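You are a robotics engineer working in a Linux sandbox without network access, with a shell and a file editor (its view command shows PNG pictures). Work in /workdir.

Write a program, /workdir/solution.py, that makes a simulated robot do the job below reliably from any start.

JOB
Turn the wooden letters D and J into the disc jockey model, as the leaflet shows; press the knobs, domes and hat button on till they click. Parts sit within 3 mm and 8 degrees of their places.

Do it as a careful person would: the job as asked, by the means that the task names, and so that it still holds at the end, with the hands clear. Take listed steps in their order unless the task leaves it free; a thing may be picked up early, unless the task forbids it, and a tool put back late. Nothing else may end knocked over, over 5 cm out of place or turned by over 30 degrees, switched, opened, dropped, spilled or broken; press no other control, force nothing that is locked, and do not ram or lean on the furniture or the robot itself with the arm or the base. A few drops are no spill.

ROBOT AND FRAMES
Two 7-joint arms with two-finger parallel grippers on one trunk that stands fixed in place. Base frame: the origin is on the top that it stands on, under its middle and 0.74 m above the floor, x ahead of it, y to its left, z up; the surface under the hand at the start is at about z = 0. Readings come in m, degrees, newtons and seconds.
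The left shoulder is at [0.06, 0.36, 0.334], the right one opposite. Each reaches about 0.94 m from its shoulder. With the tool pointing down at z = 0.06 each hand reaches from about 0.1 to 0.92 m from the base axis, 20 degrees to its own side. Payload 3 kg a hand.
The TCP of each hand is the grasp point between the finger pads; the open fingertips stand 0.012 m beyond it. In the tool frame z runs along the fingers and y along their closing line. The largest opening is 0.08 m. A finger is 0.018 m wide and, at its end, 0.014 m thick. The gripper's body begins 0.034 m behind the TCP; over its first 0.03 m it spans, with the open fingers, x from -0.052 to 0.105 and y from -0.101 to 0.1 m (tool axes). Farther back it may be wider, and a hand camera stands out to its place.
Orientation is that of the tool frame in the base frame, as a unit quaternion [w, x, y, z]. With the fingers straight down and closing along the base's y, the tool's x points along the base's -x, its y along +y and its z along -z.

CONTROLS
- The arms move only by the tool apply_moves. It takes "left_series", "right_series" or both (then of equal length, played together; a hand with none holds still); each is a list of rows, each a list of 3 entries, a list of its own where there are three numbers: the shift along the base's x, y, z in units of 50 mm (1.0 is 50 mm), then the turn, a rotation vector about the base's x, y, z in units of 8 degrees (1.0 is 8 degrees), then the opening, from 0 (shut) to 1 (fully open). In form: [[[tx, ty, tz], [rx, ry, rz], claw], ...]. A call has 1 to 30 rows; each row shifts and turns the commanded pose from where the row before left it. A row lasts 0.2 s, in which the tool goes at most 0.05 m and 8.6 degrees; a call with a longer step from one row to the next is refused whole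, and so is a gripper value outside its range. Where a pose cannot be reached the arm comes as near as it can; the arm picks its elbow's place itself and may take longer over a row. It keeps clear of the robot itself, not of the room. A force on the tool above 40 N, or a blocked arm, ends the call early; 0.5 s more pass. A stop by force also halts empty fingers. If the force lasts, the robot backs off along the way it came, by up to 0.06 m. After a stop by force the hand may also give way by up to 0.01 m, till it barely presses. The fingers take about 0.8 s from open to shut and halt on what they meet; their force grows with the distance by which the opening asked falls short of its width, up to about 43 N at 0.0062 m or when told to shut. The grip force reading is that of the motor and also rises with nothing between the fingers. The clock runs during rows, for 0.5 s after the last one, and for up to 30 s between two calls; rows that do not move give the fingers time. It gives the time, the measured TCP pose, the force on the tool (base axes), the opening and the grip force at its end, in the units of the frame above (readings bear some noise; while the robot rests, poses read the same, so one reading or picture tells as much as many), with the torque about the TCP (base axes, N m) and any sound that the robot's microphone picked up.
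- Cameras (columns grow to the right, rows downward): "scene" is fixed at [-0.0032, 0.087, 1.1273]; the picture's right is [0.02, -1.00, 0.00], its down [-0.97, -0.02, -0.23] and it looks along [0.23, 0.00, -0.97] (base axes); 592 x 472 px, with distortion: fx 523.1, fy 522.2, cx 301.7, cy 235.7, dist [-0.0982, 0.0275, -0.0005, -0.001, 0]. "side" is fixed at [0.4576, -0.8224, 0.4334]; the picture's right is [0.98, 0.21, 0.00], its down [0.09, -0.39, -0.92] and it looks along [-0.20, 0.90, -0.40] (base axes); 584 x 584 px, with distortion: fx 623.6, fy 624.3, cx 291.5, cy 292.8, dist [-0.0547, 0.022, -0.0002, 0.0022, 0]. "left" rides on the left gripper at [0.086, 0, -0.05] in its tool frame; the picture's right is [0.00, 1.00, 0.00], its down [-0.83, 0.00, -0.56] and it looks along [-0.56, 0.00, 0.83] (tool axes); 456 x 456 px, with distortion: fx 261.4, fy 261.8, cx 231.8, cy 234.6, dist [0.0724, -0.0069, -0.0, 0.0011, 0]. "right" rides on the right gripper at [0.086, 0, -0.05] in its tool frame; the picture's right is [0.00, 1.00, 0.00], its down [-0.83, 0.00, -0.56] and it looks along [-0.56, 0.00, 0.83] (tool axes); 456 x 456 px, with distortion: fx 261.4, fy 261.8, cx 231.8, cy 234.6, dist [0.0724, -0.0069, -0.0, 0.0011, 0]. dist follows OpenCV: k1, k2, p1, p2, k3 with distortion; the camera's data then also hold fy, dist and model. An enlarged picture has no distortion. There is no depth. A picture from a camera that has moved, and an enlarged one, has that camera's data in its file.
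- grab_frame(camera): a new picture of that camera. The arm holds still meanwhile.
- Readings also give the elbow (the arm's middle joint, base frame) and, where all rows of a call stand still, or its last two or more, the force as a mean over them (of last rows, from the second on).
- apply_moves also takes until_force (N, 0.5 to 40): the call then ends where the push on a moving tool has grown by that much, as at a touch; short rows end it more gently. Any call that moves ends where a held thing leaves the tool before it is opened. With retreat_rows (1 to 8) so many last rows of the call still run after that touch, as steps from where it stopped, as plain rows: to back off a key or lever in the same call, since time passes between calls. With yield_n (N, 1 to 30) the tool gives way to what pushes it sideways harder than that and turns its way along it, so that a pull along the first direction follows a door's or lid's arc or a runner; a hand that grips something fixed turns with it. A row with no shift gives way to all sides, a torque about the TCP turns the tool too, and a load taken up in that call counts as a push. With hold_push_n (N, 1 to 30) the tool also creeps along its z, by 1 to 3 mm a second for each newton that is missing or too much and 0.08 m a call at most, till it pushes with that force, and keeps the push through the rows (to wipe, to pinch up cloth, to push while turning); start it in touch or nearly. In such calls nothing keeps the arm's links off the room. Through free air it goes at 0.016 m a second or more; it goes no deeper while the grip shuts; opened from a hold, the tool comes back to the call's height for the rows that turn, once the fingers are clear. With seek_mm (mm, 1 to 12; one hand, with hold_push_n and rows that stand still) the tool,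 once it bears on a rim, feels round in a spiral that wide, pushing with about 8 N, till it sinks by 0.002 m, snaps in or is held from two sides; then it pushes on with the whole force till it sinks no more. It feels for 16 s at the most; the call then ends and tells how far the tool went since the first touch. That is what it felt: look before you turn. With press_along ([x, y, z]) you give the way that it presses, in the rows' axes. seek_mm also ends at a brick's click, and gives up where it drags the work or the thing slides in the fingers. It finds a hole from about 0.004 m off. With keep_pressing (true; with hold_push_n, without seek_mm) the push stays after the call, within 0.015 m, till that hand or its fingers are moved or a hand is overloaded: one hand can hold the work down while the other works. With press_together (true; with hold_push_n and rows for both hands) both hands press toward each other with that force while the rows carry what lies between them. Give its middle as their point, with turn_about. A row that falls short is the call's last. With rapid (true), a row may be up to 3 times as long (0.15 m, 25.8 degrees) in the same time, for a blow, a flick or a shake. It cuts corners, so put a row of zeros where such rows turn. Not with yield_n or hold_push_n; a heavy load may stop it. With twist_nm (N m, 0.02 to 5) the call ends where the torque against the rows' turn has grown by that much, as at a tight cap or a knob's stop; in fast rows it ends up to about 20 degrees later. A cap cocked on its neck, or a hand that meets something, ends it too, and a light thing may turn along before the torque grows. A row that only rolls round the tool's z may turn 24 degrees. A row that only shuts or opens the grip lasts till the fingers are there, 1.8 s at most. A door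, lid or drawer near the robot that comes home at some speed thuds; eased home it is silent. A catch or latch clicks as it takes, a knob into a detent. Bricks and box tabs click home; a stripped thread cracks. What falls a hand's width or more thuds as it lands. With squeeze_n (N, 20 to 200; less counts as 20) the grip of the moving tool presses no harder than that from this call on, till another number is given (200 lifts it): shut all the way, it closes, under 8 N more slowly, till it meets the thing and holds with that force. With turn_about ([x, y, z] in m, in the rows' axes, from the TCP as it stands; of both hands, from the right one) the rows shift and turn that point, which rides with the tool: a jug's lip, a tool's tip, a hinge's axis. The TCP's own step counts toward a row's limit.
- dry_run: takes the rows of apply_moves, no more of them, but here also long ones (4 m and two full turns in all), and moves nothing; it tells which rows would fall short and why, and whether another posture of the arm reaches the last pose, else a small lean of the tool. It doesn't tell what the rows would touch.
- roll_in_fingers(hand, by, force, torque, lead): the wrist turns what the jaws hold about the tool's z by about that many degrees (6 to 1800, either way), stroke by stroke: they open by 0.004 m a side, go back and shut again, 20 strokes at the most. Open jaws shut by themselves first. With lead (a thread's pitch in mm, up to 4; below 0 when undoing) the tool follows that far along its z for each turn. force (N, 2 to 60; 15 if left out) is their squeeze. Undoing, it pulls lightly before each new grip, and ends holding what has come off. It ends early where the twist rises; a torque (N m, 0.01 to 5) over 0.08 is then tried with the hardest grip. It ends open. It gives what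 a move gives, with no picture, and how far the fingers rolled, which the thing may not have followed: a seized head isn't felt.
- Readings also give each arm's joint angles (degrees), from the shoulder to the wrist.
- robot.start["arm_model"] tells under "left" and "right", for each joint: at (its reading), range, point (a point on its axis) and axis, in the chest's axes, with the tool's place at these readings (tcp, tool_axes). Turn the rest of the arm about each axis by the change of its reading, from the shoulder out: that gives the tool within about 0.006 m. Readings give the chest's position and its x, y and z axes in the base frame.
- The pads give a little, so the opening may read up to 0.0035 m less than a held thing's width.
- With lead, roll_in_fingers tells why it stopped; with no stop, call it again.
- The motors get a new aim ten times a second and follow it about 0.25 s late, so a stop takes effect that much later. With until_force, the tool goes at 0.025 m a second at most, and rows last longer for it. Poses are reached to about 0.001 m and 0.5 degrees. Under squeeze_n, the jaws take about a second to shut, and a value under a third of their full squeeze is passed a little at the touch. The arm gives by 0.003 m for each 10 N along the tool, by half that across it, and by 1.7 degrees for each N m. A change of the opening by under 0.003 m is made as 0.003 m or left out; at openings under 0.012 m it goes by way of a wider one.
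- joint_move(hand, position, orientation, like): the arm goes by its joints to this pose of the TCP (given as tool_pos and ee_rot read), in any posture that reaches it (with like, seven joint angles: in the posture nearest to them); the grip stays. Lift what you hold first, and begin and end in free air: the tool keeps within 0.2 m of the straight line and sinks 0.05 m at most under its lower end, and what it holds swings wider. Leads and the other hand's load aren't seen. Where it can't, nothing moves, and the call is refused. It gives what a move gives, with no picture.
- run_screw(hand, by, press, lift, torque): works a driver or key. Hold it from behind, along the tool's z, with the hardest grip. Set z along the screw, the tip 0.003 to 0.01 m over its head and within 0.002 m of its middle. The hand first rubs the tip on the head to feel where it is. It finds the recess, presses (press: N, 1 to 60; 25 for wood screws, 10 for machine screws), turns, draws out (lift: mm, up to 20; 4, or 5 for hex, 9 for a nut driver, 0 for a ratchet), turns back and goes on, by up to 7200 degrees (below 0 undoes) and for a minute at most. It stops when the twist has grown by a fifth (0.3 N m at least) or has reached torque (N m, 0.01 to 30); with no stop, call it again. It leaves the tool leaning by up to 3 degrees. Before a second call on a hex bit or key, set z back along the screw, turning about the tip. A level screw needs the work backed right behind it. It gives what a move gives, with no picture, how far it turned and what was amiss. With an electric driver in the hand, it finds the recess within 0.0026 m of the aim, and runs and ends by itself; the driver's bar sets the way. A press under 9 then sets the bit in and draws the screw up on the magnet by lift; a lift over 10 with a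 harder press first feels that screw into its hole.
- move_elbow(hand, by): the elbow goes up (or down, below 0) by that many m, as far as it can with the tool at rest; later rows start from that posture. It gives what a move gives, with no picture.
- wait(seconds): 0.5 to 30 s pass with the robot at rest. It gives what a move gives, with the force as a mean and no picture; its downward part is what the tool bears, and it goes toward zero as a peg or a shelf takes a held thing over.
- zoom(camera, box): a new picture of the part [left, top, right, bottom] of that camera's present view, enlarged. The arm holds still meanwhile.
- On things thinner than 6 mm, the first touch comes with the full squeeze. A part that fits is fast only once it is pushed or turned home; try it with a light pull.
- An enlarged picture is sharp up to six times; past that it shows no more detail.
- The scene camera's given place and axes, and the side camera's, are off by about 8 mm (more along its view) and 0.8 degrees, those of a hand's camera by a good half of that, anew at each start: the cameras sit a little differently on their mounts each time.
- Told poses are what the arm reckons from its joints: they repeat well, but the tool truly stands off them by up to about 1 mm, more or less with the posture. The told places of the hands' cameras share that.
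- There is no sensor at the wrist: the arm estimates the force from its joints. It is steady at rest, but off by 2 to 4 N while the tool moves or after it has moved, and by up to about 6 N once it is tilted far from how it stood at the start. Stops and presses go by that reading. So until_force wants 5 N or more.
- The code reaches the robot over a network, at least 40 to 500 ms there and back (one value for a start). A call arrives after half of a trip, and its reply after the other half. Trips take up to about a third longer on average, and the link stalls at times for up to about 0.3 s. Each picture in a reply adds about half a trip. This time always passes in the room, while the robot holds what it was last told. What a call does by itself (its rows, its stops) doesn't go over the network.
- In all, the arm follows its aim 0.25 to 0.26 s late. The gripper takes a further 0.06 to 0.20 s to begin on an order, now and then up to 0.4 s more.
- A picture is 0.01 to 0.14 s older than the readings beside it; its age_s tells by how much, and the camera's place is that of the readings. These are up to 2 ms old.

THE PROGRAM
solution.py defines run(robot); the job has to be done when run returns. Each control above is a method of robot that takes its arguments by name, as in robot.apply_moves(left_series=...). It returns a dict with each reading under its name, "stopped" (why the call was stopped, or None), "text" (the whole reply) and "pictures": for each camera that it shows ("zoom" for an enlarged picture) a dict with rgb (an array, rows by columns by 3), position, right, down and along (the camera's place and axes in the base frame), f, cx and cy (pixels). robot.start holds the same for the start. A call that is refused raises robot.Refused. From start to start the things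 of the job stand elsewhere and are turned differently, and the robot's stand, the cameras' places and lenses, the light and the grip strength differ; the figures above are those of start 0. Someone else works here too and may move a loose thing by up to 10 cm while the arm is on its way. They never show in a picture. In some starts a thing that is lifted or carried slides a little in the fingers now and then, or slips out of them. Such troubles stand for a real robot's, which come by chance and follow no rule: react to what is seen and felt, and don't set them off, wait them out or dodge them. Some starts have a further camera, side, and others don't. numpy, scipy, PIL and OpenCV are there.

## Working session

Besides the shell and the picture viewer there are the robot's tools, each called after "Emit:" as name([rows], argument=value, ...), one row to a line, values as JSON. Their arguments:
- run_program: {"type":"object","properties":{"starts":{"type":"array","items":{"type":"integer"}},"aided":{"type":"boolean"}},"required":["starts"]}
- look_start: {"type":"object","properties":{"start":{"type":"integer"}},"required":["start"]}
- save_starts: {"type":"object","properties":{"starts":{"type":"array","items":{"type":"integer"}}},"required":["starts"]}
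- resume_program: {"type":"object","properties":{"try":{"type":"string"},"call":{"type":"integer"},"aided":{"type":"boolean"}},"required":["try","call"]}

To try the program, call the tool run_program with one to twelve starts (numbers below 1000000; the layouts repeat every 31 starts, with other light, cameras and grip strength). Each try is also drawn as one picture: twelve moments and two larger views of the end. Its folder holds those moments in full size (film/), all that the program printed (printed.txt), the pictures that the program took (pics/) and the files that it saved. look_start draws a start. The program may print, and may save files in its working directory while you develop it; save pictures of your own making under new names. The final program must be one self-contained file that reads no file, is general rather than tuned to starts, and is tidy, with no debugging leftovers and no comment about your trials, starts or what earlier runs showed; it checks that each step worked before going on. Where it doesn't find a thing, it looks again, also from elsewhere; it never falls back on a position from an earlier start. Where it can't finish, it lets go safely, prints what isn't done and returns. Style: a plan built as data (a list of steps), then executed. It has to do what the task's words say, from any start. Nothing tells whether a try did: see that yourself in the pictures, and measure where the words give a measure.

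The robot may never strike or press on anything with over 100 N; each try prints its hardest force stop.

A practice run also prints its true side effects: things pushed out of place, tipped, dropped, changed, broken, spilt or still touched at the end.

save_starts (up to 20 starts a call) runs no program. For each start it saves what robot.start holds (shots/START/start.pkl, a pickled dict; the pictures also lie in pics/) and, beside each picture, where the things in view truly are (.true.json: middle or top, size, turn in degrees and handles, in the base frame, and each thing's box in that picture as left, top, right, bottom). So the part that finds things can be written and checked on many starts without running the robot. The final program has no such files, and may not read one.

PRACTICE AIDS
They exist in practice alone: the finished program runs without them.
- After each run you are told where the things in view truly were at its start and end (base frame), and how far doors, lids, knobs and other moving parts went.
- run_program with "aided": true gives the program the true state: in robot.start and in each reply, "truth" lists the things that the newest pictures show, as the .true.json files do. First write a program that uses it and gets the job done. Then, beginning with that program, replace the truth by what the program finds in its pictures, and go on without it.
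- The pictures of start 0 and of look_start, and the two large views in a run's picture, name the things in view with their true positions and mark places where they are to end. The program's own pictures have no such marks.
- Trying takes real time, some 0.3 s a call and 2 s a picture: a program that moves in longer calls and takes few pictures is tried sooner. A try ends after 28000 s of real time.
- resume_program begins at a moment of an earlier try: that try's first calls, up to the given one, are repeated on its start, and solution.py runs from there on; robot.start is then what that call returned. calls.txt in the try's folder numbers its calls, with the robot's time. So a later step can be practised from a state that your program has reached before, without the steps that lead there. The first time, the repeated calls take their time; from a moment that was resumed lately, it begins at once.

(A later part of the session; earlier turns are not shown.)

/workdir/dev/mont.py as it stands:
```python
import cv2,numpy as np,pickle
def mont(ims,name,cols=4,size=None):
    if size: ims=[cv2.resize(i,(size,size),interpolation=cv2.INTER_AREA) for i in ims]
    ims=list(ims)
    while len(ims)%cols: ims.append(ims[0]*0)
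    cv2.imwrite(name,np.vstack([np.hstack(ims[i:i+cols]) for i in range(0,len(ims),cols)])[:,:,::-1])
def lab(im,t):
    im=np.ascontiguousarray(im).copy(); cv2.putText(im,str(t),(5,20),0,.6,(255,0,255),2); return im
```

```bash
cd /workdir; cat src/10_geometry.py src/15_colours.py src/20_shapes.py
```

```text
import itertools
from dataclasses import dataclass, field

import cv2
import numpy as np
from scipy import ndimage
from scipy.spatial import ConvexHull, cKDTree
from scipy.spatial.transform import Rotation

MM = 0.001
DEG = np.pi / 180
UP = np.array([0.0, 0.0, 1.0])


# ----------------------------------------------------------------------------
# Frames
# ----------------------------------------------------------------------------

def frame(rot=None, pos=None):
    """A 4 x 4 pose (or a stack of them) from a rotation and a position."""
    rot = np.eye(3) if rot is None else np.asarray(rot, float)
    pos = np.zeros(3) if pos is None else np.asarray(pos, float)
    out = np.zeros(np.broadcast_shapes(rot.shape[:-2], pos.shape[:-1]) + (4, 4))
    out[..., :3, :3], out[..., :3, 3], out[..., 3, 3] = rot, pos, 1
    return out


def turn(axis, angle):
    """Rotation matrices about the x (0), y (1) or z (2) axis."""
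    angle = np.asarray(angle, float)
    i, j = (axis + 1) % 3, (axis + 2) % 3
    out = np.zeros(angle.shape + (3, 3))
    out[..., axis, axis] = 1
    out[..., i, i] = out[..., j, j] = np.cos(angle)
    out[..., j, i] = np.sin(angle)
    out[..., i, j] = -out[..., j, i]
    return out


def inverse(pose):
    rot = np.swapaxes(pose[..., :3, :3], -1, -2)
    return frame(rot, -(rot @ pose[..., :3, 3:])[..., 0])


def carry(pose, points):
    """Points taken through a pose, or through each of a stack of poses."""
    points = np.asarray(points, float)
    if points.ndim == 1:
        return pose[..., :3, :3] @ points + pose[..., :3, 3]
    return points @ np.swapaxes(pose[..., :3, :3], -1, -2) + pose[..., None, :3, 3]


def shifted(pose, by):
    return frame(pos=by) @ pose


def rot_of(vector):
    return Rotation.from_rotvec(vector).as_matrix()


def vector_of(rot):
    return Rotation.from_matrix(rot).as_rotvec()


def norm(v):
    return np.linalg.norm(v, axis=-1)


def unit(v):
    v = np.asarray(v, float)
    return v / np.maximum(norm(v), 1e-12)[..., None]


def angle_between(a, b):
    return np.arccos(np.clip(np.sum(unit(a) * unit(b), -1), -1, 1))


def rot_onto(a, b):
    """The least rotation that takes direction a to direction b."""
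    axis = np.cross(unit(a), unit(b))
    if norm(axis) < 1e-9:
        axis = np.cross(a, [0.6, 0.8, 0.0] if abs(unit(a)[2]) > 0.5 else UP)
    return rot_of(unit(axis) * angle_between(a, b))


def gap(a, b):
    """Distance and angle between two poses."""
    cosine = (np.sum(a[..., :3, :3] * b[..., :3, :3], (-1, -2)) - 1) / 2
    return norm(a[..., :3, 3] - b[..., :3, 3]), np.arccos(np.clip(cosine, -1, 1))


def between(a, b, share):
    rot = rot_of(vector_of(b[:3, :3] @ a[:3, :3].T) * share) @ a[:3, :3]
    return frame(rot, a[:3, 3] + share * (b[:3, 3] - a[:3, 3]))


def box_distance(points, low, high):
    """Signed distance from points to a box that lies along the axes."""
    out = np.maximum(low - points, points - high)
    return norm(np.maximum(out, 0)) + np.minimum(out.max(-1), 0)


COLOURS = {
    'yellow': (48, 7, 0.85, 0.25), 'green': (120, 25, 0.62, 0.25), 'blue': (224, 14, 0.72, 0.25),
    'purple': (272, 18, 0.6, 0.28), 'teal': (182, 16, 0.7, 0.3), 'red': (358, 8, 0.8, 0.2),
    'orange': (20, 6, 0.78, 0.25), 'pink': (335, 13, 0.48, 0.18), 'wood': (31, 7, 0.56, 0.15),
    'white': (30, 400, 0.05, 0.14), 'black': (30, 400, 0.1, 0.4), 'grey': (30, 400, 0.1, 0.3), 'hole': (30, 400, .5, 3)}
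COLOUR_INDEX = {name: i for i, name in enumerate(COLOURS)}


def likeness(rgb, colour):
    hsv = cv2.cvtColor(np.asarray(rgb, np.float32).reshape(1, -1, 3), cv2.COLOR_RGB2HSV).reshape(rgb.shape)
    hue, hue_spread, sat, sat_spread = np.moveaxis(np.array(list(COLOURS.values()))[colour], -1, 0)
    out = np.exp(-0.5 * ((((hsv[..., 0] - hue + 180) % 360 - 180) / hue_spread) ** 2 + ((hsv[..., 1] - sat) / sat_spread) ** 2))
    return out * np.where(colour == COLOUR_INDEX['black'], 1 / (1 + (hsv[..., 2] / 80) ** 4), 1)

# ----------------------------------------------------------------------------
# Shapes: unions of convex pieces, given in millimetres
# ----------------------------------------------------------------------------

def block(x, y, z):
    return np.array(list(itertools.product(x, y, z)), float)


def slab(width, depth, z):
    return block((-width / 2, width / 2), (-depth / 2, depth / 2), z)


def prism(outline, depth):
    """An outline in x and z, drawn out along y."""
    return np.array([(x, y, z) for x, z in outline for y in (-depth / 2, depth / 2)], float)


def band(outer, inner, depth):
    """The prisms between two lines that run side by side."""
    return [prism([outer[i], outer[i + 1], inner[i + 1], inner[i]], depth) for i in range(len(outer) - 1)]


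def arc(centre, radii, degrees):
    angles = np.asarray(degrees) * DEG
    return list(np.c_[np.cos(angles), np.sin(angles)] * radii + centre)


def lathe(profile, sides=32):
    """A profile of (radius, z) turned about z."""
    return np.vstack([turn(2, np.arange(sides) * 2 * np.pi / sides) @ [r, 0, z] for r, z in profile])


def peg(radius, z, height, bevel):
    return lathe([(radius, z), (radius, z + height - bevel), (radius - bevel, z + height)], 20)


def tenon(width, depth, z, height, bevel):
    return np.vstack([slab(width, depth, (z, z + height - bevel)),
                      slab(width - 2 * bevel, depth - 2 * bevel, (z + height,))])


def patch(radius, z, layer=1):
    """A round mark on a level face: above it, or below it for a negative layer."""
    return lathe([(radius, z), (radius, z + 0.03 * layer)], 24)


def upright(points, y):
    """Level marks stood up on the face at y, so that their y becomes z."""
    return np.c_[points[:, 0], y + np.sign(y) * points[:, 2], points[:, 1]]


def limb(path, radius):
    """A bent rod with mitred joints."""
    path = np.asarray(path, float)
    ways = unit(np.diff(path, axis=0))
    ring = lathe([(radius, 0)], 20) @ rot_onto(UP, ways[0]).T + path[0]
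    pieces = []
    for i, way in enumerate(ways):
        normal = unit(way + ways[min(i + 1, len(ways) - 1)])
        end = ring + ((path[i + 1] - ring) @ normal / (way @ normal))[:, None] * way
        pieces.append(np.vstack([ring, end]))
        ring = end
    return pieces


def ball(centre, radius):
    return lathe(arc((0, 0), radius, np.linspace(-78, 78, 8)), 16) + centre


class Shape:
    """Convex pieces, each of one colour, with what it takes to trace rays, list edges and test for contact."""

    def __init__(self, pieces):
        planes, edges, owners, corners, triangles = [], [], [], [], []
        for index, (colour, points) in enumerate(pieces):
            hull = ConvexHull(points * MM)
            normals = hull.equations[:, :3]
            face = np.argmax(normals @ normals.T > 1 - 1e-9, 1)
            planes.append(hull.equations[np.unique(face)])
            offset = sum(map(len, corners))
            for i, (simplex, neighbours) in enumerate(zip(hull.simplices, hull.neighbors)):
                edges += [(*(np.delete(simplex, k) + offset), *normals[i], *normals[j])
                          for k, j in enumerate(neighbours) if i < j and face[i] != face[j]]
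            corners.append(points * MM)
            triangles.append(np.c_[hull.simplices + offset, np.full(len(normals), index), normals])
            owners.append(COLOUR_INDEX[colour])
        self.colours = np.array(owners)
        self.planes = np.vstack(planes).astype(np.float32)
        self.starts = np.cumsum([0] + [len(p) for p in planes[:-1]])
        self.plane_piece = np.repeat(np.arange(len(planes)), [len(p) for p in planes])
        self.corners = np.vstack(corners)
        self.triangles = np.vstack(triangles)
        edges = np.array(edges)
        self.edge_ends, self.edge_normals = edges[:, :2].astype(int), edges[:, 2:].reshape(-1, 2, 3)
        self.sharp = np.sum(self.edge_normals[:, 0] * self.edge_normals[:, 1], 1) < np.cos(32 * DEG)
        self.low, self.high = self.corners.min(0), self.corners.max(0)
        self.centre = (self.low + self.high) / 2
        self.radius = norm(self.corners - self.centre).max()

    def depth(self, points):
        """How far points lie outside the shape (less than the true distance off its corners; below 0 inside)."""
        heights = np.asarray(points, np.float32) @ self.planes[:, :3].T + self.planes[:, 3]
        return np.maximum.reduceat(heights, self.starts, -1).min(-1)

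    def trace(self, origins, rays):
        """Where rays first meet the shape: the multiple of the ray (infinite on a miss) and the plane."""
        normals = self.planes[:, :3].T
        slope = rays.astype(np.float32) @ normals
        slope[slope == 0] = 1e-12
        crossing = -(np.asarray(origins, np.float32) @ normals + self.planes[:, 3]) / slope
        inward = np.where(slope < 0, crossing, -np.inf)
        enter = np.maximum.reduceat(inward, self.starts, 1)
        leave = np.minimum.reduceat(np.where(slope > 0, crossing, np.inf), self.starts, 1)
        enter[(enter > leave) | (leave < 0)] = np.inf
        piece = enter.argmin(1)
        return enter.min(1), np.where(self.plane_piece == piece[:, None], inward, -np.inf).argmax(1)

    def surface(self, step):
        """Points about a step apart on the outside, corners and sharp edges first, with normals and colours."""
        rng = np.random.default_rng(0)
        a, b, c = self.corners[self.triangles[:, :3].astype(int)].transpose(1, 0, 2)
        area = norm(np.cross(b - a, c - a)) / 2
        rim = norm(b - a) + norm(c - a) + norm(c - b)
        owner = np.repeat(np.arange(len(a)), (area * 6 / step ** 2 + rim * 2 / step).astype(int) + 3)
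        weights = rng.dirichlet((1, 1, 1), len(owner))
        weights[::2] *= 1 - np.eye(3)[rng.integers(3, size=len(weights[::2]))]
        first = np.searchsorted(owner, np.arange(len(a)))
        for k in range(3):
            weights[first + k] = np.eye(3)[k]
        weights /= weights.sum(1, keepdims=True)
        order = np.argsort((weights > 0).sum(1), kind='stable')
        points = np.einsum('nk,knj->nj', weights, np.array([a, b, c])[:, owner])[order]
        normals, piece = self.triangles[owner[order], 4:], self.triangles[owner[order], 3].astype(int)
        outside = np.concatenate([self.depth(p) for p in np.array_split(points + 2e-4 * normals, 8)]) > 1e-4
        points, normals, piece = points[outside], normals[outside], piece[outside]
        keep = np.unique(np.round((points - self.centre) / step), axis=0, return_index=True)[1]
        return points[keep], normals[keep], self.colours[piece[keep]]
```

```bash
cd /workdir; cat src/30_arm.py src/35_space.py
```

```text
# ----------------------------------------------------------------------------
# Kinematics and the robot's own shape
# ----------------------------------------------------------------------------

UPPER_ARM, FOREARM, ELBOW_OFFSET, WRIST_OFFSET, TOOL_LENGTH = 0.316, 0.384, 0.0825, 0.088, 0.207
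LINKS = [frame(turn(0, twist * DEG), turn(0, twist * DEG) @ [a, 0, d]) for a, d, twist in (
    (0, 0, 0), (0, 0, -90), (0, UPPER_ARM, 90), (ELBOW_OFFSET, 0, 90),
    (-ELBOW_OFFSET, FOREARM, -90), (0, 0, 90), (WRIST_OFFSET, 0, 90))]
TOOL = frame(turn(2, np.pi), [0, 0, TOOL_LENGTH])
CAMERA_MOUNT = frame(turn(1, -34.23 * DEG) @ turn(2, 90 * DEG), [0.0863, 0, -0.0507])

# Balls (link, x, y, z, radius) that cover an arm; link 0 is its foot and link 8 the tool.
BALLS = np.array([
    (0, 0, 0, -0.29, 0.078), (0, -0.075, 0, -0.29, 0.08), (0, 0, 0, -0.21, 0.064),
    (1, 0, 0, -0.16, 0.06), (1, 0, -0.02, -0.1, 0.062), (1, 0, -0.04, -0.04, 0.062), (1, 0, -0.075, 0, 0.06),
    (2, 0, 0, 0.025, 0.06), (2, 0, 0, 0.075, 0.06), (2, 0, -0.06, 0.035, 0.06), (2, 0, -0.115, 0.01, 0.06),
    (2, 0, -0.17, 0, 0.06), (3, 0, 0, -0.1, 0.06), (3, 0.03, 0.015, -0.05, 0.06), (3, 0.08, 0.02, 0, 0.056),
    (3, 0.08, 0.062, 0, 0.056), (4, 0, 0, 0.02, 0.056), (4, 0, 0, 0.062, 0.056), (4, -0.05, 0.045, 0.02, 0.06),
    (4, -0.082, 0.095, 0, 0.06), (5, 0, 0, -0.225, 0.06), (5, 0, 0.03, -0.185, 0.052), (5, 0, 0.07, -0.14, 0.037),
    (5, 0, 0.085, -0.1, 0.035), (5, 0, 0.09, -0.055, 0.038), (5, 0, 0.08, 0, 0.053), (5, 0, 0.035, 0, 0.053),
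    (6, 0, 0, 0.005, 0.053), (6, 0.045, 0.01, 0, 0.05), (6, 0.088, 0.04, 0, 0.05), (6, 0.088, -0.01, 0, 0.05),
    (8, 0, 0, -0.13, 0.05), (8, 0.058, 0, -0.122, 0.032), (8, 0, -0.058, -0.122, 0.032)]
    + [(8, 0, y, -0.08, 0.035) for y in (-0.075, -0.038, 0, 0.038, 0.075)]
    + [(8, 0, y, -0.052, 0.026) for y in (-0.084, -0.056, -0.028, 0, 0.028, 0.056, 0.084)]
    + [(8, 0.093, 0, -0.06, 0.022), (8, 0.05, 0, -0.078, 0.018)])
BALL_LINK, BALL_RADIUS = BALLS[:, 0].astype(int), BALLS[:, 4]
ON_HAND = (BALL_LINK == 8) & (BALLS[:, 3] > -0.1)
SELF_PAIRS = np.nonzero(((BALL_LINK[:, None] <= 2) & (BALL_LINK >= 5)) | ((BALL_LINK[:, None] <= 4) & (BALL_LINK == 8))
                        | ((BALL_LINK[:, None] == 5) & (BALLS[:, None, 3] < -0.09) & ON_HAND))


class Chain:
    """One seven-joint arm: poses from joint angles, and joint angles from poses."""

    def __init__(self, side, start):
        model = start['arm_model'][side]
        mirror = -1 if side == 'left' else 1
        self.signs = np.array([mirror, 1, mirror, -1, mirror, -1, mirror]) * DEG
        self.zero = np.array([0, 0, 0, 0, 0, np.pi, 0])
        ends = np.array([self.from_reading(end) for end in np.transpose(model['range'])])
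        self.low, self.high = ends.min(0), ends.max(0)
        self.shoulder = np.array(start['chest position']) + model['point'][0]
        self.rest = np.array([0, -0.3, 0, -2.0, 0, 1.7, 0])

    def from_reading(self, degrees):
        return np.asarray(degrees) * self.signs + self.zero

    def to_reading(self, q):
        return ((q - self.zero) / self.signs).tolist()

    def links(self, q):
        """Frames of the foot, the seven links and the tool, stacked on the third axis from the end."""
        q = np.asarray(q)
        out = [np.broadcast_to(frame(pos=self.shoulder), q.shape[:-1] + (4, 4))]
        for i, link in enumerate(LINKS):
            out.append(out[-1] @ link @ frame(turn(2, q[..., i])))
        return np.stack(out + [out[-1] @ TOOL], -3)

    def tool(self, q):
        return self.links(q)[..., 8, :, :]

    @staticmethod
    def balls(links):
        own = links[..., BALL_LINK, :3, :]
        return np.einsum('...ij,...j->...i', own[..., :3], BALLS[:, 1:4]) + own[..., 3]

    def margin(self, q):
        return np.minimum(q - self.low, self.high - q).min(-1)

    def awkwardness(self, q):
        """Small for a posture with the elbow up and every joint well inside its range."""
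        room = np.minimum(q - self.low, self.high - q)
        weights = np.array([0.04, 0.05, 0.3, 0.02, 0.15, 0.03, 0.02])
        stretched = np.maximum(q[..., 3] + 0.9, 0)
        return ((q - self.rest) ** 2 @ weights + 6 * np.sum(np.maximum(0.3 - room, 0) ** 2, -1)
                + 6 * stretched ** 2)

    def solve(self, poses, samples=48):
        """All postures for each pose, with the last joint sampled: (poses, postures, 7) and their validity."""
        q7 = np.linspace(self.low[6], self.high[6], samples + 2)[1:-1]
        flange = (poses @ inverse(TOOL))[:, None]
        rot6 = flange[..., :3, :3] @ turn(2, -q7) @ LINKS[6][:3, :3].T
        to_shoulder = self.shoulder - flange[..., :3, 3] + WRIST_OFFSET * rot6[..., 0]
        vx, vy, vz = np.einsum('...ji,...j->i...', rot6, to_shoulder)
        a, upper, fore = ELBOW_OFFSET, UPPER_ARM, FOREARM
        along, across = upper * fore - a * a, a * (upper + fore)
        bend = (norm(to_shoulder) ** 2 - 2 * a * a - upper ** 2 - fore ** 2) / (2 * np.hypot(along, across))
        q4 = -np.arctan2(across, along) - np.arccos(np.clip(bend, -1, 1))
        ux = a - a * np.cos(q4) - upper * np.sin(q4)
        swing = (a * np.sin(q4) - upper * np.cos(q4) - fore) / np.maximum(np.hypot(vx, vy), 1e-9)
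        found = []
        for branch in (1, -1):
            q6 = (np.arctan2(vx, vy) + branch * np.arccos(np.clip(swing, -1, 1)) + 1) % (2 * np.pi) - 1
            q5 = np.arctan2(vz * np.sign(ux), (np.cos(q6) * vx - np.sin(q6) * vy) * np.sign(ux))
            rot3 = rot6
            for link, angle in ((5, q6), (4, q5), (3, q4)):
                rot3 = rot3 @ turn(2, -angle) @ LINKS[link][:3, :3].T
            for flip in (1, -1):
                found.append(np.stack([
                    np.arctan2(flip * rot3[..., 1, 2], flip * rot3[..., 0, 2]),
                    flip * np.arccos(np.clip(rot3[..., 2, 2], -1, 1)),
                    np.arctan2(flip * rot3[..., 2, 1], -flip * rot3[..., 2, 0]),
                    q4, q5, q6, np.broadcast_to(q7, q4.shape)], -1))
        q = np.concatenate(found, 1)
        return q, np.tile((np.abs(bend) < 1) & (np.abs(swing) < 1), 4) & (self.margin(q) > 1.5 * DEG)

    def follow(self, q, pose):
        """The postures reached from q by the least joint motion to nearby poses, and whether they get there."""
        q = np.array(q)
        for _ in range(6):
            links = self.links(q)
            tool, axes = links[:, 8], links[:, 1:8, :3, 2]
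            jacobian = np.concatenate([np.cross(axes, tool[:, None, :3, 3] - links[:, 1:8, :3, 3]), axes * 0.3], -1)
            miss = np.concatenate([pose[..., :3, 3] - tool[:, :3, 3],
                                   0.3 * vector_of(pose[..., :3, :3] @ np.swapaxes(tool[:, :3, :3], 1, 2))], -1)
            square = np.swapaxes(jacobian, 1, 2) @ jacobian + 1e-5 * np.eye(6)
            q += np.clip((jacobian @ np.linalg.solve(square, miss[..., None]))[..., 0], -0.4, 0.4)
        return q, (norm(miss) < 1 * MM) & (self.margin(q) > 1 * DEG)


# ----------------------------------------------------------------------------
# Free space and routes through it
# ----------------------------------------------------------------------------

MAX_OPENING = 0.08
# Boxes (low, high) in the tool frame; those of a finger count y from its pad outward.
HAND_BOXES = np.array([
    [(-0.02, -0.104, -0.055), (0.02, 0.104, -0.0335)], [(-0.032, -0.104, -0.105), (0.032, 0.104, -0.055)],
    [(0.074, -0.014, -0.08), (0.113, 0.014, -0.04)], [(0.03, -0.007, -0.095), (0.08, 0.007, -0.055)]])
FINGER_BOXES = np.array([
    [(-0.009, 0, -0.006), (0.009, 0.0145, 0.012)], [(-0.0098, 0, -0.02), (0.0098, 0.0215, -0.006)],
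    [(-0.0105, 0, -0.034), (0.0105, 0.0265, -0.02)]])
CORNERS = np.array(list(itertools.product((0, 1), repeat=3)))


def box_corners(boxes):
    return (boxes[:, :1] + CORNERS * (boxes[:, 1:] - boxes[:, :1])).reshape(-1, 3)


def box_cloud(low, high, step):
    """Points all over the faces of a box."""
    axes = [np.linspace(a, b, max(2, int((b - a) / step) + 2)) for a, b in zip(low, high)]
    points = np.stack(np.meshgrid(*axes, indexing='ij'), -1).reshape(-1, 3)
    return points[np.any((points == low) | (points == high), 1)]


def post_cloud(foot, top, radius):
    """Points round a nearly upright cylinder."""
    rings = np.linspace(foot, top, int(norm(np.subtract(top, foot)) / 0.012) + 2)
    return (rings[:, None] + turn(2, np.arange(24) * 15 * DEG) @ [radius, 0, 0]).reshape(-1, 3)


def finger_balls(opening):
    return np.array([(0, s * (opening / 2 + y), z, r) for s in (1, -1)
                     for y, z, r in ((0.007, 0.003, 0.013), (0.013, -0.02, 0.016))])


TRUNK = np.vstack([post_cloud((0, 0, 0), (0, 0, 0.08), 0.05), post_cloud((0, 0, 0.1), (-0.2, 0, 0.9), 0.024),
                   box_cloud((-0.1, -0.03, 0.08), (0.075, 0.03, 0.108), 0.01)])


def hand_distances(points, opening):
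    """For points in the tool frame: the least distance to the fingers, and to the rest of the hand."""
    folded = points.copy()
    folded[..., 1] = np.abs(folded[..., 1]) - np.asarray(opening, points.dtype)[..., None] / 2
    return tuple(np.min([box_distance(p, low, high).min(-1) for low, high in boxes.astype(points.dtype)], 0)
                 for p, boxes in ((folded, FINGER_BOXES), (points, HAND_BOXES)))


class Space:
    """What one arm has to keep clear of: points on surfaces, the table, two walls and the other arm."""

    def __init__(self, points, corner, other_balls):
        self.points = np.vstack([points, TRUNK])
        self.tree = cKDTree(self.points)
        self.corner = np.asarray(corner)
        self.other_balls = other_balls

    def bounds_gap(self, points):
        return np.minimum(points[..., 2], (self.corner - points[..., :2]).min(-1))

    def ball_gaps(self, centres, radii, hand_ignores_other=False):
        """Per posture, the least gap between its balls and the surroundings (exact up to a few centimetres)."""
        near = np.minimum(self.tree.query(centres, distance_upper_bound=0.11)[0], self.bounds_gap(centres))
        if not hand_ignores_other:
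            other = self.other_balls
            square = (centres ** 2).sum(-1)[..., None] + (other[:, :3] ** 2).sum(-1) - 2 * centres @ other[:, :3].T
            near = np.minimum(near, (np.sqrt(np.maximum(square, 0)) - other[:, 3]).min(-1) - 0.01)
        return (near - radii).min(-1)

    def arm_gaps(self, chain, q, extra=None):
        """Gaps of the arm to the room and to itself; extra balls on the tool bring the hand into the count."""
        links = chain.links(q)
        centres = chain.balls(links)
        i, j = SELF_PAIRS
        own = (norm(centres[:, i] - centres[:, j]) - BALL_RADIUS[i] - BALL_RADIUS[j]).min(-1)
        moving = (BALL_LINK > 1) & (~ON_HAND | (extra is not None))
        balls, radii = centres[:, moving], BALL_RADIUS[moving]
        if extra is not None:
            riding = carry(links[:, 8], extra[:, :3])
            lower = BALL_LINK <= 4
            reach = norm(riding[:, :, None] - centres[:, None, lower]) - extra[:, 3:] - BALL_RADIUS[lower]
            own = np.minimum(own, reach.min((1, 2)))
            balls, radii = np.concatenate([balls, riding], 1), np.concatenate([radii, extra[:, 3]])
        return self.ball_gaps(balls, radii), own

    def hand_gaps(self, poses, opening):
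        """Per tool pose, the gaps of the fingers and of the hand's body to the surroundings."""
        opening = np.broadcast_to(opening, len(poses))
        tips = np.repeat(box_corners(FINGER_BOXES)[None], len(poses), 0)
        tips[..., 1] += opening[:, None] / 2
        tips = np.concatenate([tips, tips * [1, -1, 1]], 1)
        gaps = np.array([self.bounds_gap(carry(poses, p)).min(-1) for p in (tips, box_corners(HAND_BOXES))])
        for i, pose in enumerate(poses):
            local = (self.points[self.tree.query_ball_point(carry(pose, [0, 0, -0.045]), 0.135)]
                     - pose[:3, 3]) @ pose[:3, :3]
            local = local[(local[:, 2] < 0.025) & (local[:, 0] > -0.05)
                          & ((local[:, 0] < 0.025) | (local[:, 2] < -0.015))]
            if len(local):
                gaps[:, i] = np.minimum(gaps[:, i], hand_distances(local, opening[i]))
        return gaps


def travel_of(a, b):
    """Roughly how far, in metres, the arm's far end sweeps between two postures."""
    return np.abs(a - b) @ [0.6, 0.6, 0.45, 0.45, 0.25, 0.25, 0.12]


def find_route(chain, space, start, goal, extra, rng):
    """Postures to pass from start to goal, straight in the joints from each to the next, or None."""
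    ends = np.array([start, goal])
    end_places = chain.tool(ends)[:, :3, 3]
    end_gaps, end_own = space.arm_gaps(chain, ends, extra)
    end_gaps, least_own = np.minimum(end_gaps, 0.012) - 0.003, min(0.015, end_own.min() - 0.002)

    def free_share(a, b):
        q = np.linspace(a, b, int(travel_of(a, b) / 0.035) + 3)
        places = chain.tool(q)[:, :3, 3]
        need = np.minimum(0.03, (end_gaps + 0.15 * norm(places[:, None] - end_places)).min(1))
        room, own = space.arm_gaps(chain, q, extra)
        blocked = np.nonzero((room < need) | (own < least_own))[0]
        return 1.0 if not len(blocked) else max(0, blocked[0] - 1) / len(q)

    def free(a, b):
        return free_share(a, b) == 1

    def raised():
        for height in (0.05, 0.1, 0.17, 0.25):
            lifted, fine = chain.follow(ends, shifted(chain.tool(ends), height * UP))
            middle = ends.mean(0, keepdims=True)
            middle, middle_fine = chain.follow(middle, shifted(chain.tool(middle), height * UP))
            for vias, usable in ((middle, middle_fine[0]), (lifted[:1], fine[0]), (lifted[1:], fine[1]),
                                 (lifted, fine.all())):
                path = [start, *vias, goal]
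                if usable and all(free(a, b) for a, b in zip(path, path[1:])):
                    return path

    def grown():
        trees = [[[start]], [[goal]]]
        for attempt in range(400):
            aim = ends[0] + rng.random() * (ends[1] - ends[0]) if attempt % 3 else chain.rest
            aim = np.clip(aim + rng.normal(0, 0.3 + attempt / 300, 7), chain.low + 0.05, chain.high - 0.05)
            tips = {}
            for side in (attempt % 2, 1 - attempt % 2):
                branch = min(trees[side], key=lambda b: travel_of(b[-1], aim))
                share = free_share(branch[-1], aim)
                if share == 0:
                    break
                aim = branch[-1] + share * (aim - branch[-1])
                tips[side] = branch + [aim]
                trees[side].append(tips[side])
                if len(tips) == 2 and share == 1:
                    return tips[0] + tips[1][-2::-1]

    path = [start, goal] if free(start, goal) else raised() or grown()
    if path is None:
        return None
    short, i = [start], 0
    while i < len(path) - 1:
        i = next((j for j in range(len(path) - 1, i + 1, -1) if free(path[i], path[j])), i + 1)
        short.append(path[i])
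    return [q for a, b in zip(short, short[1:]) for q in gentle_legs(chain, a, b)]


def gentle_legs(chain, a, b):
    """Splits a joint move until the tool neither swings wide of the straight line nor dips."""
    places = chain.tool(np.linspace(a, b, 11))[:, :3, 3]
    if (norm(places - np.linspace(places[0], places[-1], 11)).max() < 0.12
            and places[:, 2].min() > min(places[0, 2], places[-1, 2]) - 0.03):
        return [b]
    return gentle_legs(chain, a, (a + b) / 2) + gentle_legs(chain, (a + b) / 2, b)
```

```bash
cd /workdir; cat src/40_edges.py dev/load.py dev/x2.py dev/e2.py
```

```text
# ----------------------------------------------------------------------------
# Pictures, and fitting shapes to their edges
# ----------------------------------------------------------------------------

class View:
    """A picture without distortion, with the pose of its camera and the bodies that rode on the hand."""

    def __init__(self, picture, pose, gain=1.0, riders=()):
        self.rgb = picture['rgb'].astype(np.float32) * np.asarray(gain, np.float32)
        self.size = np.array(self.rgb.shape[1::-1])
        self.focal = np.array([picture['f'], picture.get('fy', picture['f'])])
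        self.middle = np.array([picture['cx'], picture['cy']])
        self.pose, self.riders = pose, list(riders)
        self.blurs = {}

    @property
    def eye(self):
        return self.pose[:3, 3]

    def project(self, points):
        """Pixels and depths of points."""
        local = (points - self.eye) @ self.pose[:3, :3]
        return local[..., :2] / np.maximum(local[..., 2:], 1e-3) * self.focal + self.middle, local[..., 2]

    def rays(self, pixels):
        """Rays through pixels, scaled to a depth of one."""
        flat = (pixels - self.middle) / self.focal
        return flat @ self.pose[:3, :2].T + self.pose[:3, 2]

    def holds(self, pixels, border=0):
        return np.all((pixels >= border) & (pixels <= self.size - 1 - border), -1)

    def sample(self, pixels, blur=0.7):
        if blur not in self.blurs:
            self.blurs[blur] = cv2.GaussianBlur(self.rgb, (0, 0), blur)
        flat = np.asarray(pixels, np.float32).reshape(len(pixels), -1, 2)
        return cv2.remap(self.blurs[blur], flat, None, cv2.INTER_LINEAR,
                         borderMode=cv2.BORDER_REPLICATE).reshape(pixels.shape[:-1] + (3,))


def trace_body(shape, pose, eye, rays):
    """Depths at which rays from an eye meet a shape at a pose, with the normals and colours there (-1 on a miss)."""
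    origin, local = carry(inverse(pose), eye), rays @ pose[:3, :3]
    near = norm(np.cross(unit(local), shape.centre - origin)) < shape.radius
    depth, normal, colour = np.full(len(rays), np.inf), np.zeros((len(rays), 3)), np.full(len(rays), -1)
    if near.any():
        depth[near], plane = shape.trace(origin, local[near])
        normal[near], colour[near] = shape.planes[plane, :3], shape.colours[shape.plane_piece[plane]]
    return depth, normal, np.where(np.isfinite(depth), colour, -1)


def nearest_depth(bodies, eye, rays):
    return np.min([np.full(len(rays), np.inf)] + [trace_body(*body, eye, rays)[0] for body in bodies], 0)


@dataclass
class Edges:
    """Samples of the edges that a shape shows in one view."""
    ends: np.ndarray      # the two corners that each lies between
    share: np.ndarray     # how far from the first to the second
    across: np.ndarray    # unit normal in the picture
    sides: np.ndarray     # colours behind and ahead along that normal, -1 for the background

    def points(self, shape):
        a, b = shape.corners[self.ends[:, 0]], shape.corners[self.ends[:, 1]]
        return a + self.share[:, None] * (b - a)

    def only(self, keep):
        return Edges(self.ends[keep], self.share[keep], self.across[keep], self.sides[keep])


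def visible_edges(view, shape, pose, others, count):
    """Up to count samples of the outline, creases and colour borders that no other body hides."""
    eye = carry(inverse(pose), view.eye)
    facing = np.einsum('ekj,ej->ek', shape.edge_normals, eye - shape.corners[shape.edge_ends[:, 0]]) > 0
    ends = shape.edge_ends[(facing[:, 0] != facing[:, 1]) | (shape.sharp & facing[:, 0])]
    pixels = view.project(carry(pose, shape.corners))[0]
    run = pixels[ends[:, 1]] - pixels[ends[:, 0]]
    length = np.minimum(norm(run), 400)
    total = np.cumsum(length)
    marks = (np.arange(count) + 0.5) * max(total[-1] / count, 2.5)
    marks = marks[marks < total[-1]]
    which = np.searchsorted(total, marks)
    edges = Edges(ends[which], 1 - (total[which] - marks) / length[which], unit(run[which]) @ [[0, 1], [-1, 0]],
                  np.zeros((len(which), 2), int))
    pixels, depth = view.project(carry(pose, edges.points(shape)))
    inside = view.holds(pixels, 4) & (depth > 0.02)
    edges, pixels, depth = edges.only(inside), pixels[inside], depth[inside]
    beside = np.concatenate([pixels + side * 0.8 * edges.across for side in (-1, 1, 0)])
    met, normal, colour = (a.reshape(3, len(pixels), *a.shape[1:])
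                           for a in trace_body(shape, pose, view.eye, view.rays(beside)))
    met = np.minimum(met, 9)
    stands_out = ((colour[0] != colour[1]) | (np.sum(normal[0] * normal[1], 1) < np.cos(32 * DEG))
                  | (np.abs(met[0] - met[1]) > 6 * MM))
    edges.sides = colour[:2].T
    seen = stands_out & (met[2] > depth - 0.4 * MM) & (np.maximum(colour[0], colour[1]) >= 0)
    edges, pixels, depth = edges.only(seen), pixels[seen], depth[seen]
    beside = np.concatenate([pixels + side * 4 * edges.across for side in (-1, 1)])
    hidden = nearest_depth(list(others) + view.riders, view.eye, view.rays(beside)).reshape(2, -1).min(0)
    return edges.only(hidden > depth - 3 * MM)


def match_edges(view, edges, pixels, reach):
    """For each sample, how far along its normal the picture shows the edge, and how clearly (0 to 1)."""
    step = max(1, int(round(reach / 9)))
    half = int(np.ceil(reach / step)) + 3
    offsets = np.arange(-half, half + 1) * step
    line = pixels[:, None] + offsets[:, None] * edges.across[:, None]
    along = (edges.across @ [[0, -1], [1, 0]])[:, None] * (step + 0.5)
    rgb = sum(view.sample(line + k * along, 0.6 * step) for k in (-1, 0, 1)) / 3
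    logs = np.log(rgb + 14)
    change = logs[:, 2:] - logs[:, :-2]
    brightness = change.mean(-1)
    contrast = np.hypot(brightness, 1.5 * norm(change - brightness[..., None]))
    behind, ahead = edges.sides[:, :1], edges.sides[:, 1:]
    like_behind, like_ahead = (likeness(rgb, np.where(a < 0, b, a)) for a, b in ((behind, ahead), (ahead, behind)))
    like_behind, like_ahead = like_behind[:, :-4], like_ahead[:, 4:]
    fits = ((0.12 + np.where(behind < 0, 1 - 0.7 * like_behind, like_behind))
            * (0.12 + np.where(ahead < 0, 1 - 0.7 * like_ahead, like_ahead)))
    strength = contrast[:, 1:-1]
    peak = (strength >= contrast[:, :-2]) & (strength >= contrast[:, 2:])
    clarity = peak * strength ** 2 / (strength ** 2 + 0.07 ** 2) * np.minimum(1, 1.5 * np.sqrt(fits))
    best = np.argmax(clarity * np.sqrt(fits * strength) * np.exp(-(offsets[2:-2] / reach) ** 2), 1)
    rows = np.arange(len(pixels))
    window = rgb[rows[:, None], best[:, None] + np.arange(5)]
    level = np.einsum('nkc,nc->nk', window, window[:, 3] - window[:, 1])
    before, middle, after = (level[:, 2:] - level[:, :-2]).T
    nudge = np.clip((after - before) / np.maximum(2 * (2 * middle - before - after), 1e-6), -0.8, 0.8)
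    return offsets[best + 2] + nudge * step, clarity[rows, best]


def motion_jacobian(view, points, across, pivot):
    """Pixels along the normals for each small shift and turn of points about a pivot."""
    local = (points - view.eye) @ view.pose[:3, :3]
    scaled = across * view.focal / local[..., 2:]
    by_shift = np.concatenate([scaled, -np.sum(scaled * local[..., :2], -1, keepdims=True) / local[..., 2:]], -1)
    by_shift = by_shift @ view.pose[:3, :3].T
    return np.concatenate([by_shift, np.cross(points - pivot, by_shift)], -1)


def nudged(pose, motion, pivot):
    """A pose after a shift and a turn about a pivot."""
    rot = rot_of(motion[..., 3:])
    return frame(rot, pivot + motion[..., :3] - (rot @ pivot[..., None])[..., 0]) @ pose

import glob,os,pickle,sys
_d=os.path.dirname(os.path.abspath(__file__))
for _f in sorted(glob.glob(_d+'/../src/[1-9]*.py')): exec(compile(open(_f).read(),_f,'exec'))
from mont import *
def start(s): return pickle.load(open(f'{_d}/../shots/{s}/start.pkl','rb'))
def proj(pic,P):
    C=np.array([pic['right'],pic['down'],pic['along']]); X=(np.asarray(P,float)-pic['position'])@C.T
    u=X[...,:2]/X[...,2:]
    if 'dist' in pic:
        k=pic['dist'];r=(u**2).sum(-1,keepdims=True);u=u*(1+k[0]*r+k[1]*r*r)
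    return u*[pic['f'],pic.get('fy',pic['f'])]+[pic['cx'],pic['cy']],X[...,2]
def ray(pic,uv):
    u0=(np.asarray(uv,float)-[pic['cx'],pic['cy']])/[pic['f'],pic.get('fy',pic['f'])];u=u0
    if 'dist' in pic:
        k=pic['dist']
        for i in range(10): r=(u**2).sum(-1,keepdims=True);u=u0/(1+k[0]*r+k[1]*r*r)
    return u[...,:1]*pic['right']+u[...,1:]*pic['down']+pic['along']
def tri(obs):
    A=np.zeros((3,3));b=np.zeros(3)
    for pic,uv in obs:
        d=unit(ray(pic,uv));M=np.eye(3)-np.outer(d,d);A+=M;b+=M@pic['position']
    P=np.linalg.solve(A,b);return P.round(4),[float(norm(proj(pic,P)[0]-uv).round(1)) for pic,uv in obs]
def onz(pic,uv,z=0):
    d=ray(pic,uv);return (pic['position']+d*((z-pic['position'][2])/d[...,2:])).round(4)
def ortho(pic,z=0,res=.002,x=(.85,-.2),y=(1.0,-.9)):
    X,Y=np.meshgrid(np.arange(x[0],x[1],-res),np.arange(y[0],y[1],-res),indexing='ij')
    u,d=proj(pic,np.stack([X,Y,X*0+z],-1));u[d<0]=-9
    return cv2.remap(pic['rgb'],u[...,0].astype('f4'),u[...,1].astype('f4'),cv2.INTER_LINEAR)
import time,pickle
class Ex:
    def __init__(s,robot,off=(0,0)):
        s.r=robot; s.last=robot.start; s.log=[]; s.rng=np.random.default_rng(0); s.t0=time.time()
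        s.ch={h:Chain(h,pickle.load(open('/workdir/shots/0/start.pkl','rb')) if 'arm_model' not in robot.start else robot.start) for h in('left','right')}
        s.claw={'left':1,'right':1}; s.extra={'left':[],'right':[]}
        o=np.array([*off,0.]); s.corner=np.array([.675,.775])+off
        face=np.stack(np.meshgrid(np.linspace(0,1,30),np.linspace(-.14,.29,40)),-1).reshape(-1,2)
        s.pts=np.vstack([np.c_[.46+face[:,0]*.16,face[:,1],face[:,0]*.26]+o, box_cloud((.22,-.6,0),(.43,-.37,.055),.02)+o,box_cloud((.39,-.27,0),(.41,-.25,.085),.01)+o]+
          [box_cloud(np.r_[np.array(t['centre'][:2])-max(t['size'][:2])*.5,0],np.r_[np.array(t['centre'][:2])+max(t['size'][:2])*.5,t['foot_top_z'][1]],.015) for t in robot.start.get('truth',{'things':[]})['things']])
        s.cmd={h:s.pose(h) for h in s.ch}
    def q(s,h): return s.ch[h].from_reading(s.last[h+'_joint angles'])
    def pose(s,h):
        q=s.last[h+'_ee_rot']; return frame(Rotation.from_quat([q[1],q[2],q[3],q[0]]).as_matrix(),s.last[h+'_tool_pos'])
    def space(s,h):
        o='left' if h=='right' else 'right'; c=s.ch[o]
        return Space(s.pts,s.corner,np.c_[c.balls(c.links(s.q(o))),BALL_RADIUS])
    def balls(s,h): return np.vstack([finger_balls(s.claw[h]*.08)]+s.extra[h])
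    def goto(s,h,poses,pref=None,need=.012):
        c=s.ch[h];sp=s.space(h);poses=np.array(poses).reshape(-1,4,4);Q,ok=c.solve(poses);i,j=np.nonzero(ok);Q=Q[i,j]
        cost=c.awkwardness(Q)+.3*travel_of(Q,s.q(h))+(0 if pref is None else np.asarray(pref)[i]);o=np.argsort(cost)[:1500]
        a,b=sp.arm_gaps(c,Q[o],s.balls(h));o=o[(a>need)&(b>.015)]
        for k in o[:3]:
            t=time.time();path=find_route(c,sp,s.q(h),Q[k],s.balls(h),s.rng);tp=time.time()-t
            if path is None: continue
            try:
              for q in path:
                T=c.tool(q);x=Rotation.from_matrix(T[:3,:3]).as_quat();t=s.last['time'];q0=s.q(h)
                s.last=s.r.joint_move(hand=h,position=T[:3,3].tolist(),orientation=[x[3],*x[:3]],like=c.to_reading(q));s.cmd[h]=T
                s.jm=(h,'plan%.1f'%tp,'dt%.1f'%(s.last['time']-t),'dq%.0f'%(abs(q-q0).max()/DEG),'qerr%.1f'%(abs(s.q(h)-q).max()/DEG),((s.pose(h)[:3,3]-T[:3,3])/MM).round(1),s.last['stopped'])
                print(*s.jm)
            except s.r.Refused as e: print('REFUSED',e);continue
            return True
        print('NO WAY',h);return False
    def line(s,h,T,step=.02,claw=None,still=0,**kw):
        if claw is not None: s.claw[h]=claw
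        d=T[:3,3]-s.cmd[h][:3,3];w=vector_of(T[:3,:3]@s.cmd[h][:3,:3].T)
        n=int(min(30-still,max(1,np.ceil(norm(d)/step),np.ceil(norm(w)/DEG/8))))
        s.last=s.r.apply_moves(**{h+'_series':[[(d/n/.05).tolist(),(w/DEG/n/8).tolist(),s.claw[h]]]*n+[[[0,0,0],[0,0,0],s.claw[h]]]*still},**kw)
        s.cmd[h]=T
        if s.last['stopped']: print('STOP',s.last['stopped']); s.cmd[h]=s.pose(h)
        return s.last
    def grip(s,h,c,**kw): return s.line(h,s.cmd[h],claw=c,**kw)
    def keep(s,tag,cam,pic):
        s.log.append(dict(tag=tag,cam=cam,pic=pic,state={k:v for k,v in s.last.items() if k not in('pictures','arm_model')})); return pic
    def grab(s,cam,tag=''): return s.keep(tag,cam,s.r.grab_frame(camera=cam)['pictures'][cam])
    def zoom(s,h,p,rad,tag=''):
        x=carry(inverse(s.pose(h)@CAMERA_MOUNT),p); u=x[:2]/x[2]; u=u*(1+.0724*(u@u))*261.5+[231.8,234.6]
        r=min(227,max(38,rad/x[2]*261.5)); u=np.clip(u,r,456-r)
        return s.keep(tag,h,s.r.zoom(camera=h,box=[float(u[0]-r),float(u[1]-r),float(u[0]+r),float(u[1]+r)])['pictures']['zoom'])
    def view(s,h,p,az,el,dist):
        d=-(turn(2,az*DEG)@turn(1,-el*DEG))[:,0];P=[];C=[]
        for ang in (5,20,35,48):
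          for roll in range(0,360,30):
            for dd in (0,.04,.08):
              ray=np.array([-np.sin(ang*DEG),0,np.cos(ang*DEG)]);R=rot_of(d*roll*DEG)@rot_onto(ray,d)
              P.append(frame(R,p-d*(dist+dd)-R@CAMERA_MOUNT[:3,3]));C.append(dd*15+(1+R[2,2]))
        return s.goto(h,P,C)
    def park(s,h): return s.goto(h,[frame(turn(2,a*DEG)@np.diag([-1.,1,-1]),[.35,.45 if h=='left' else -.45,.45]) for a in range(-90,91,30)])
    def save(s,name='log.pkl'):
        pickle.dump(s.log,open(name,'wb')); print('real',time.time()-s.t0)
def run(robot):
    print(robot.start['truth'].keys() if isinstance(robot.start['truth'],dict) else robot.start['truth'][0])
    if not isinstance(robot.start['truth'],dict): robot.start['truth']={'things':robot.start['truth']}
    x=Ex(robot)
    T={}
    for t in robot.start['truth']['things']: T.setdefault(t['name'],t)
    x.park('right')
    T['dome']=dict(centre=[.375,.28,.017],size=[.024]*3,yaw=0); T['button']=dict(centre=[.265,-.067,.008],size=[.02]*3,yaw=0)
    for h,names in (('left',['toy speaker','desk leg','toy record','desk top','mixer block','mixer knob','dome','model stage']),
                    ('right',['trouser block','shirt block','reaching arm','raised arm','j-shaped head','d-shaped hat','toy headphones','button','model stage'])):
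        for cl in (1,.5,0.1):
            x.grip(h,cl); x.grab(h,'finger'); P=x.pose(h)
            for sg in (1,-1): x.zoom(h,P[:3,3]+P[:3,1]*sg*(.04*cl+.007),.02,'fz')
        for n in names:
            t=T[n];p=np.array(t['centre']);r=norm(np.array(t['size']))*.55+.004
            for az,el in ((0,30),(90,30),(45,85),(180,30),(270,30),(225,55)):
                if n in('dome','mixer knob','button','desk leg','toy record') and az in(90,270): continue
                if x.view(h,p,az+t['yaw'],el,max(.16,r*1.8)):
                    x.last=robot.wait(seconds=.5)
                    x.zoom(h,p,r,n)
                    if n=='model stage': x.grab(h,'wide')
        x.park(h)
    x.save()
```

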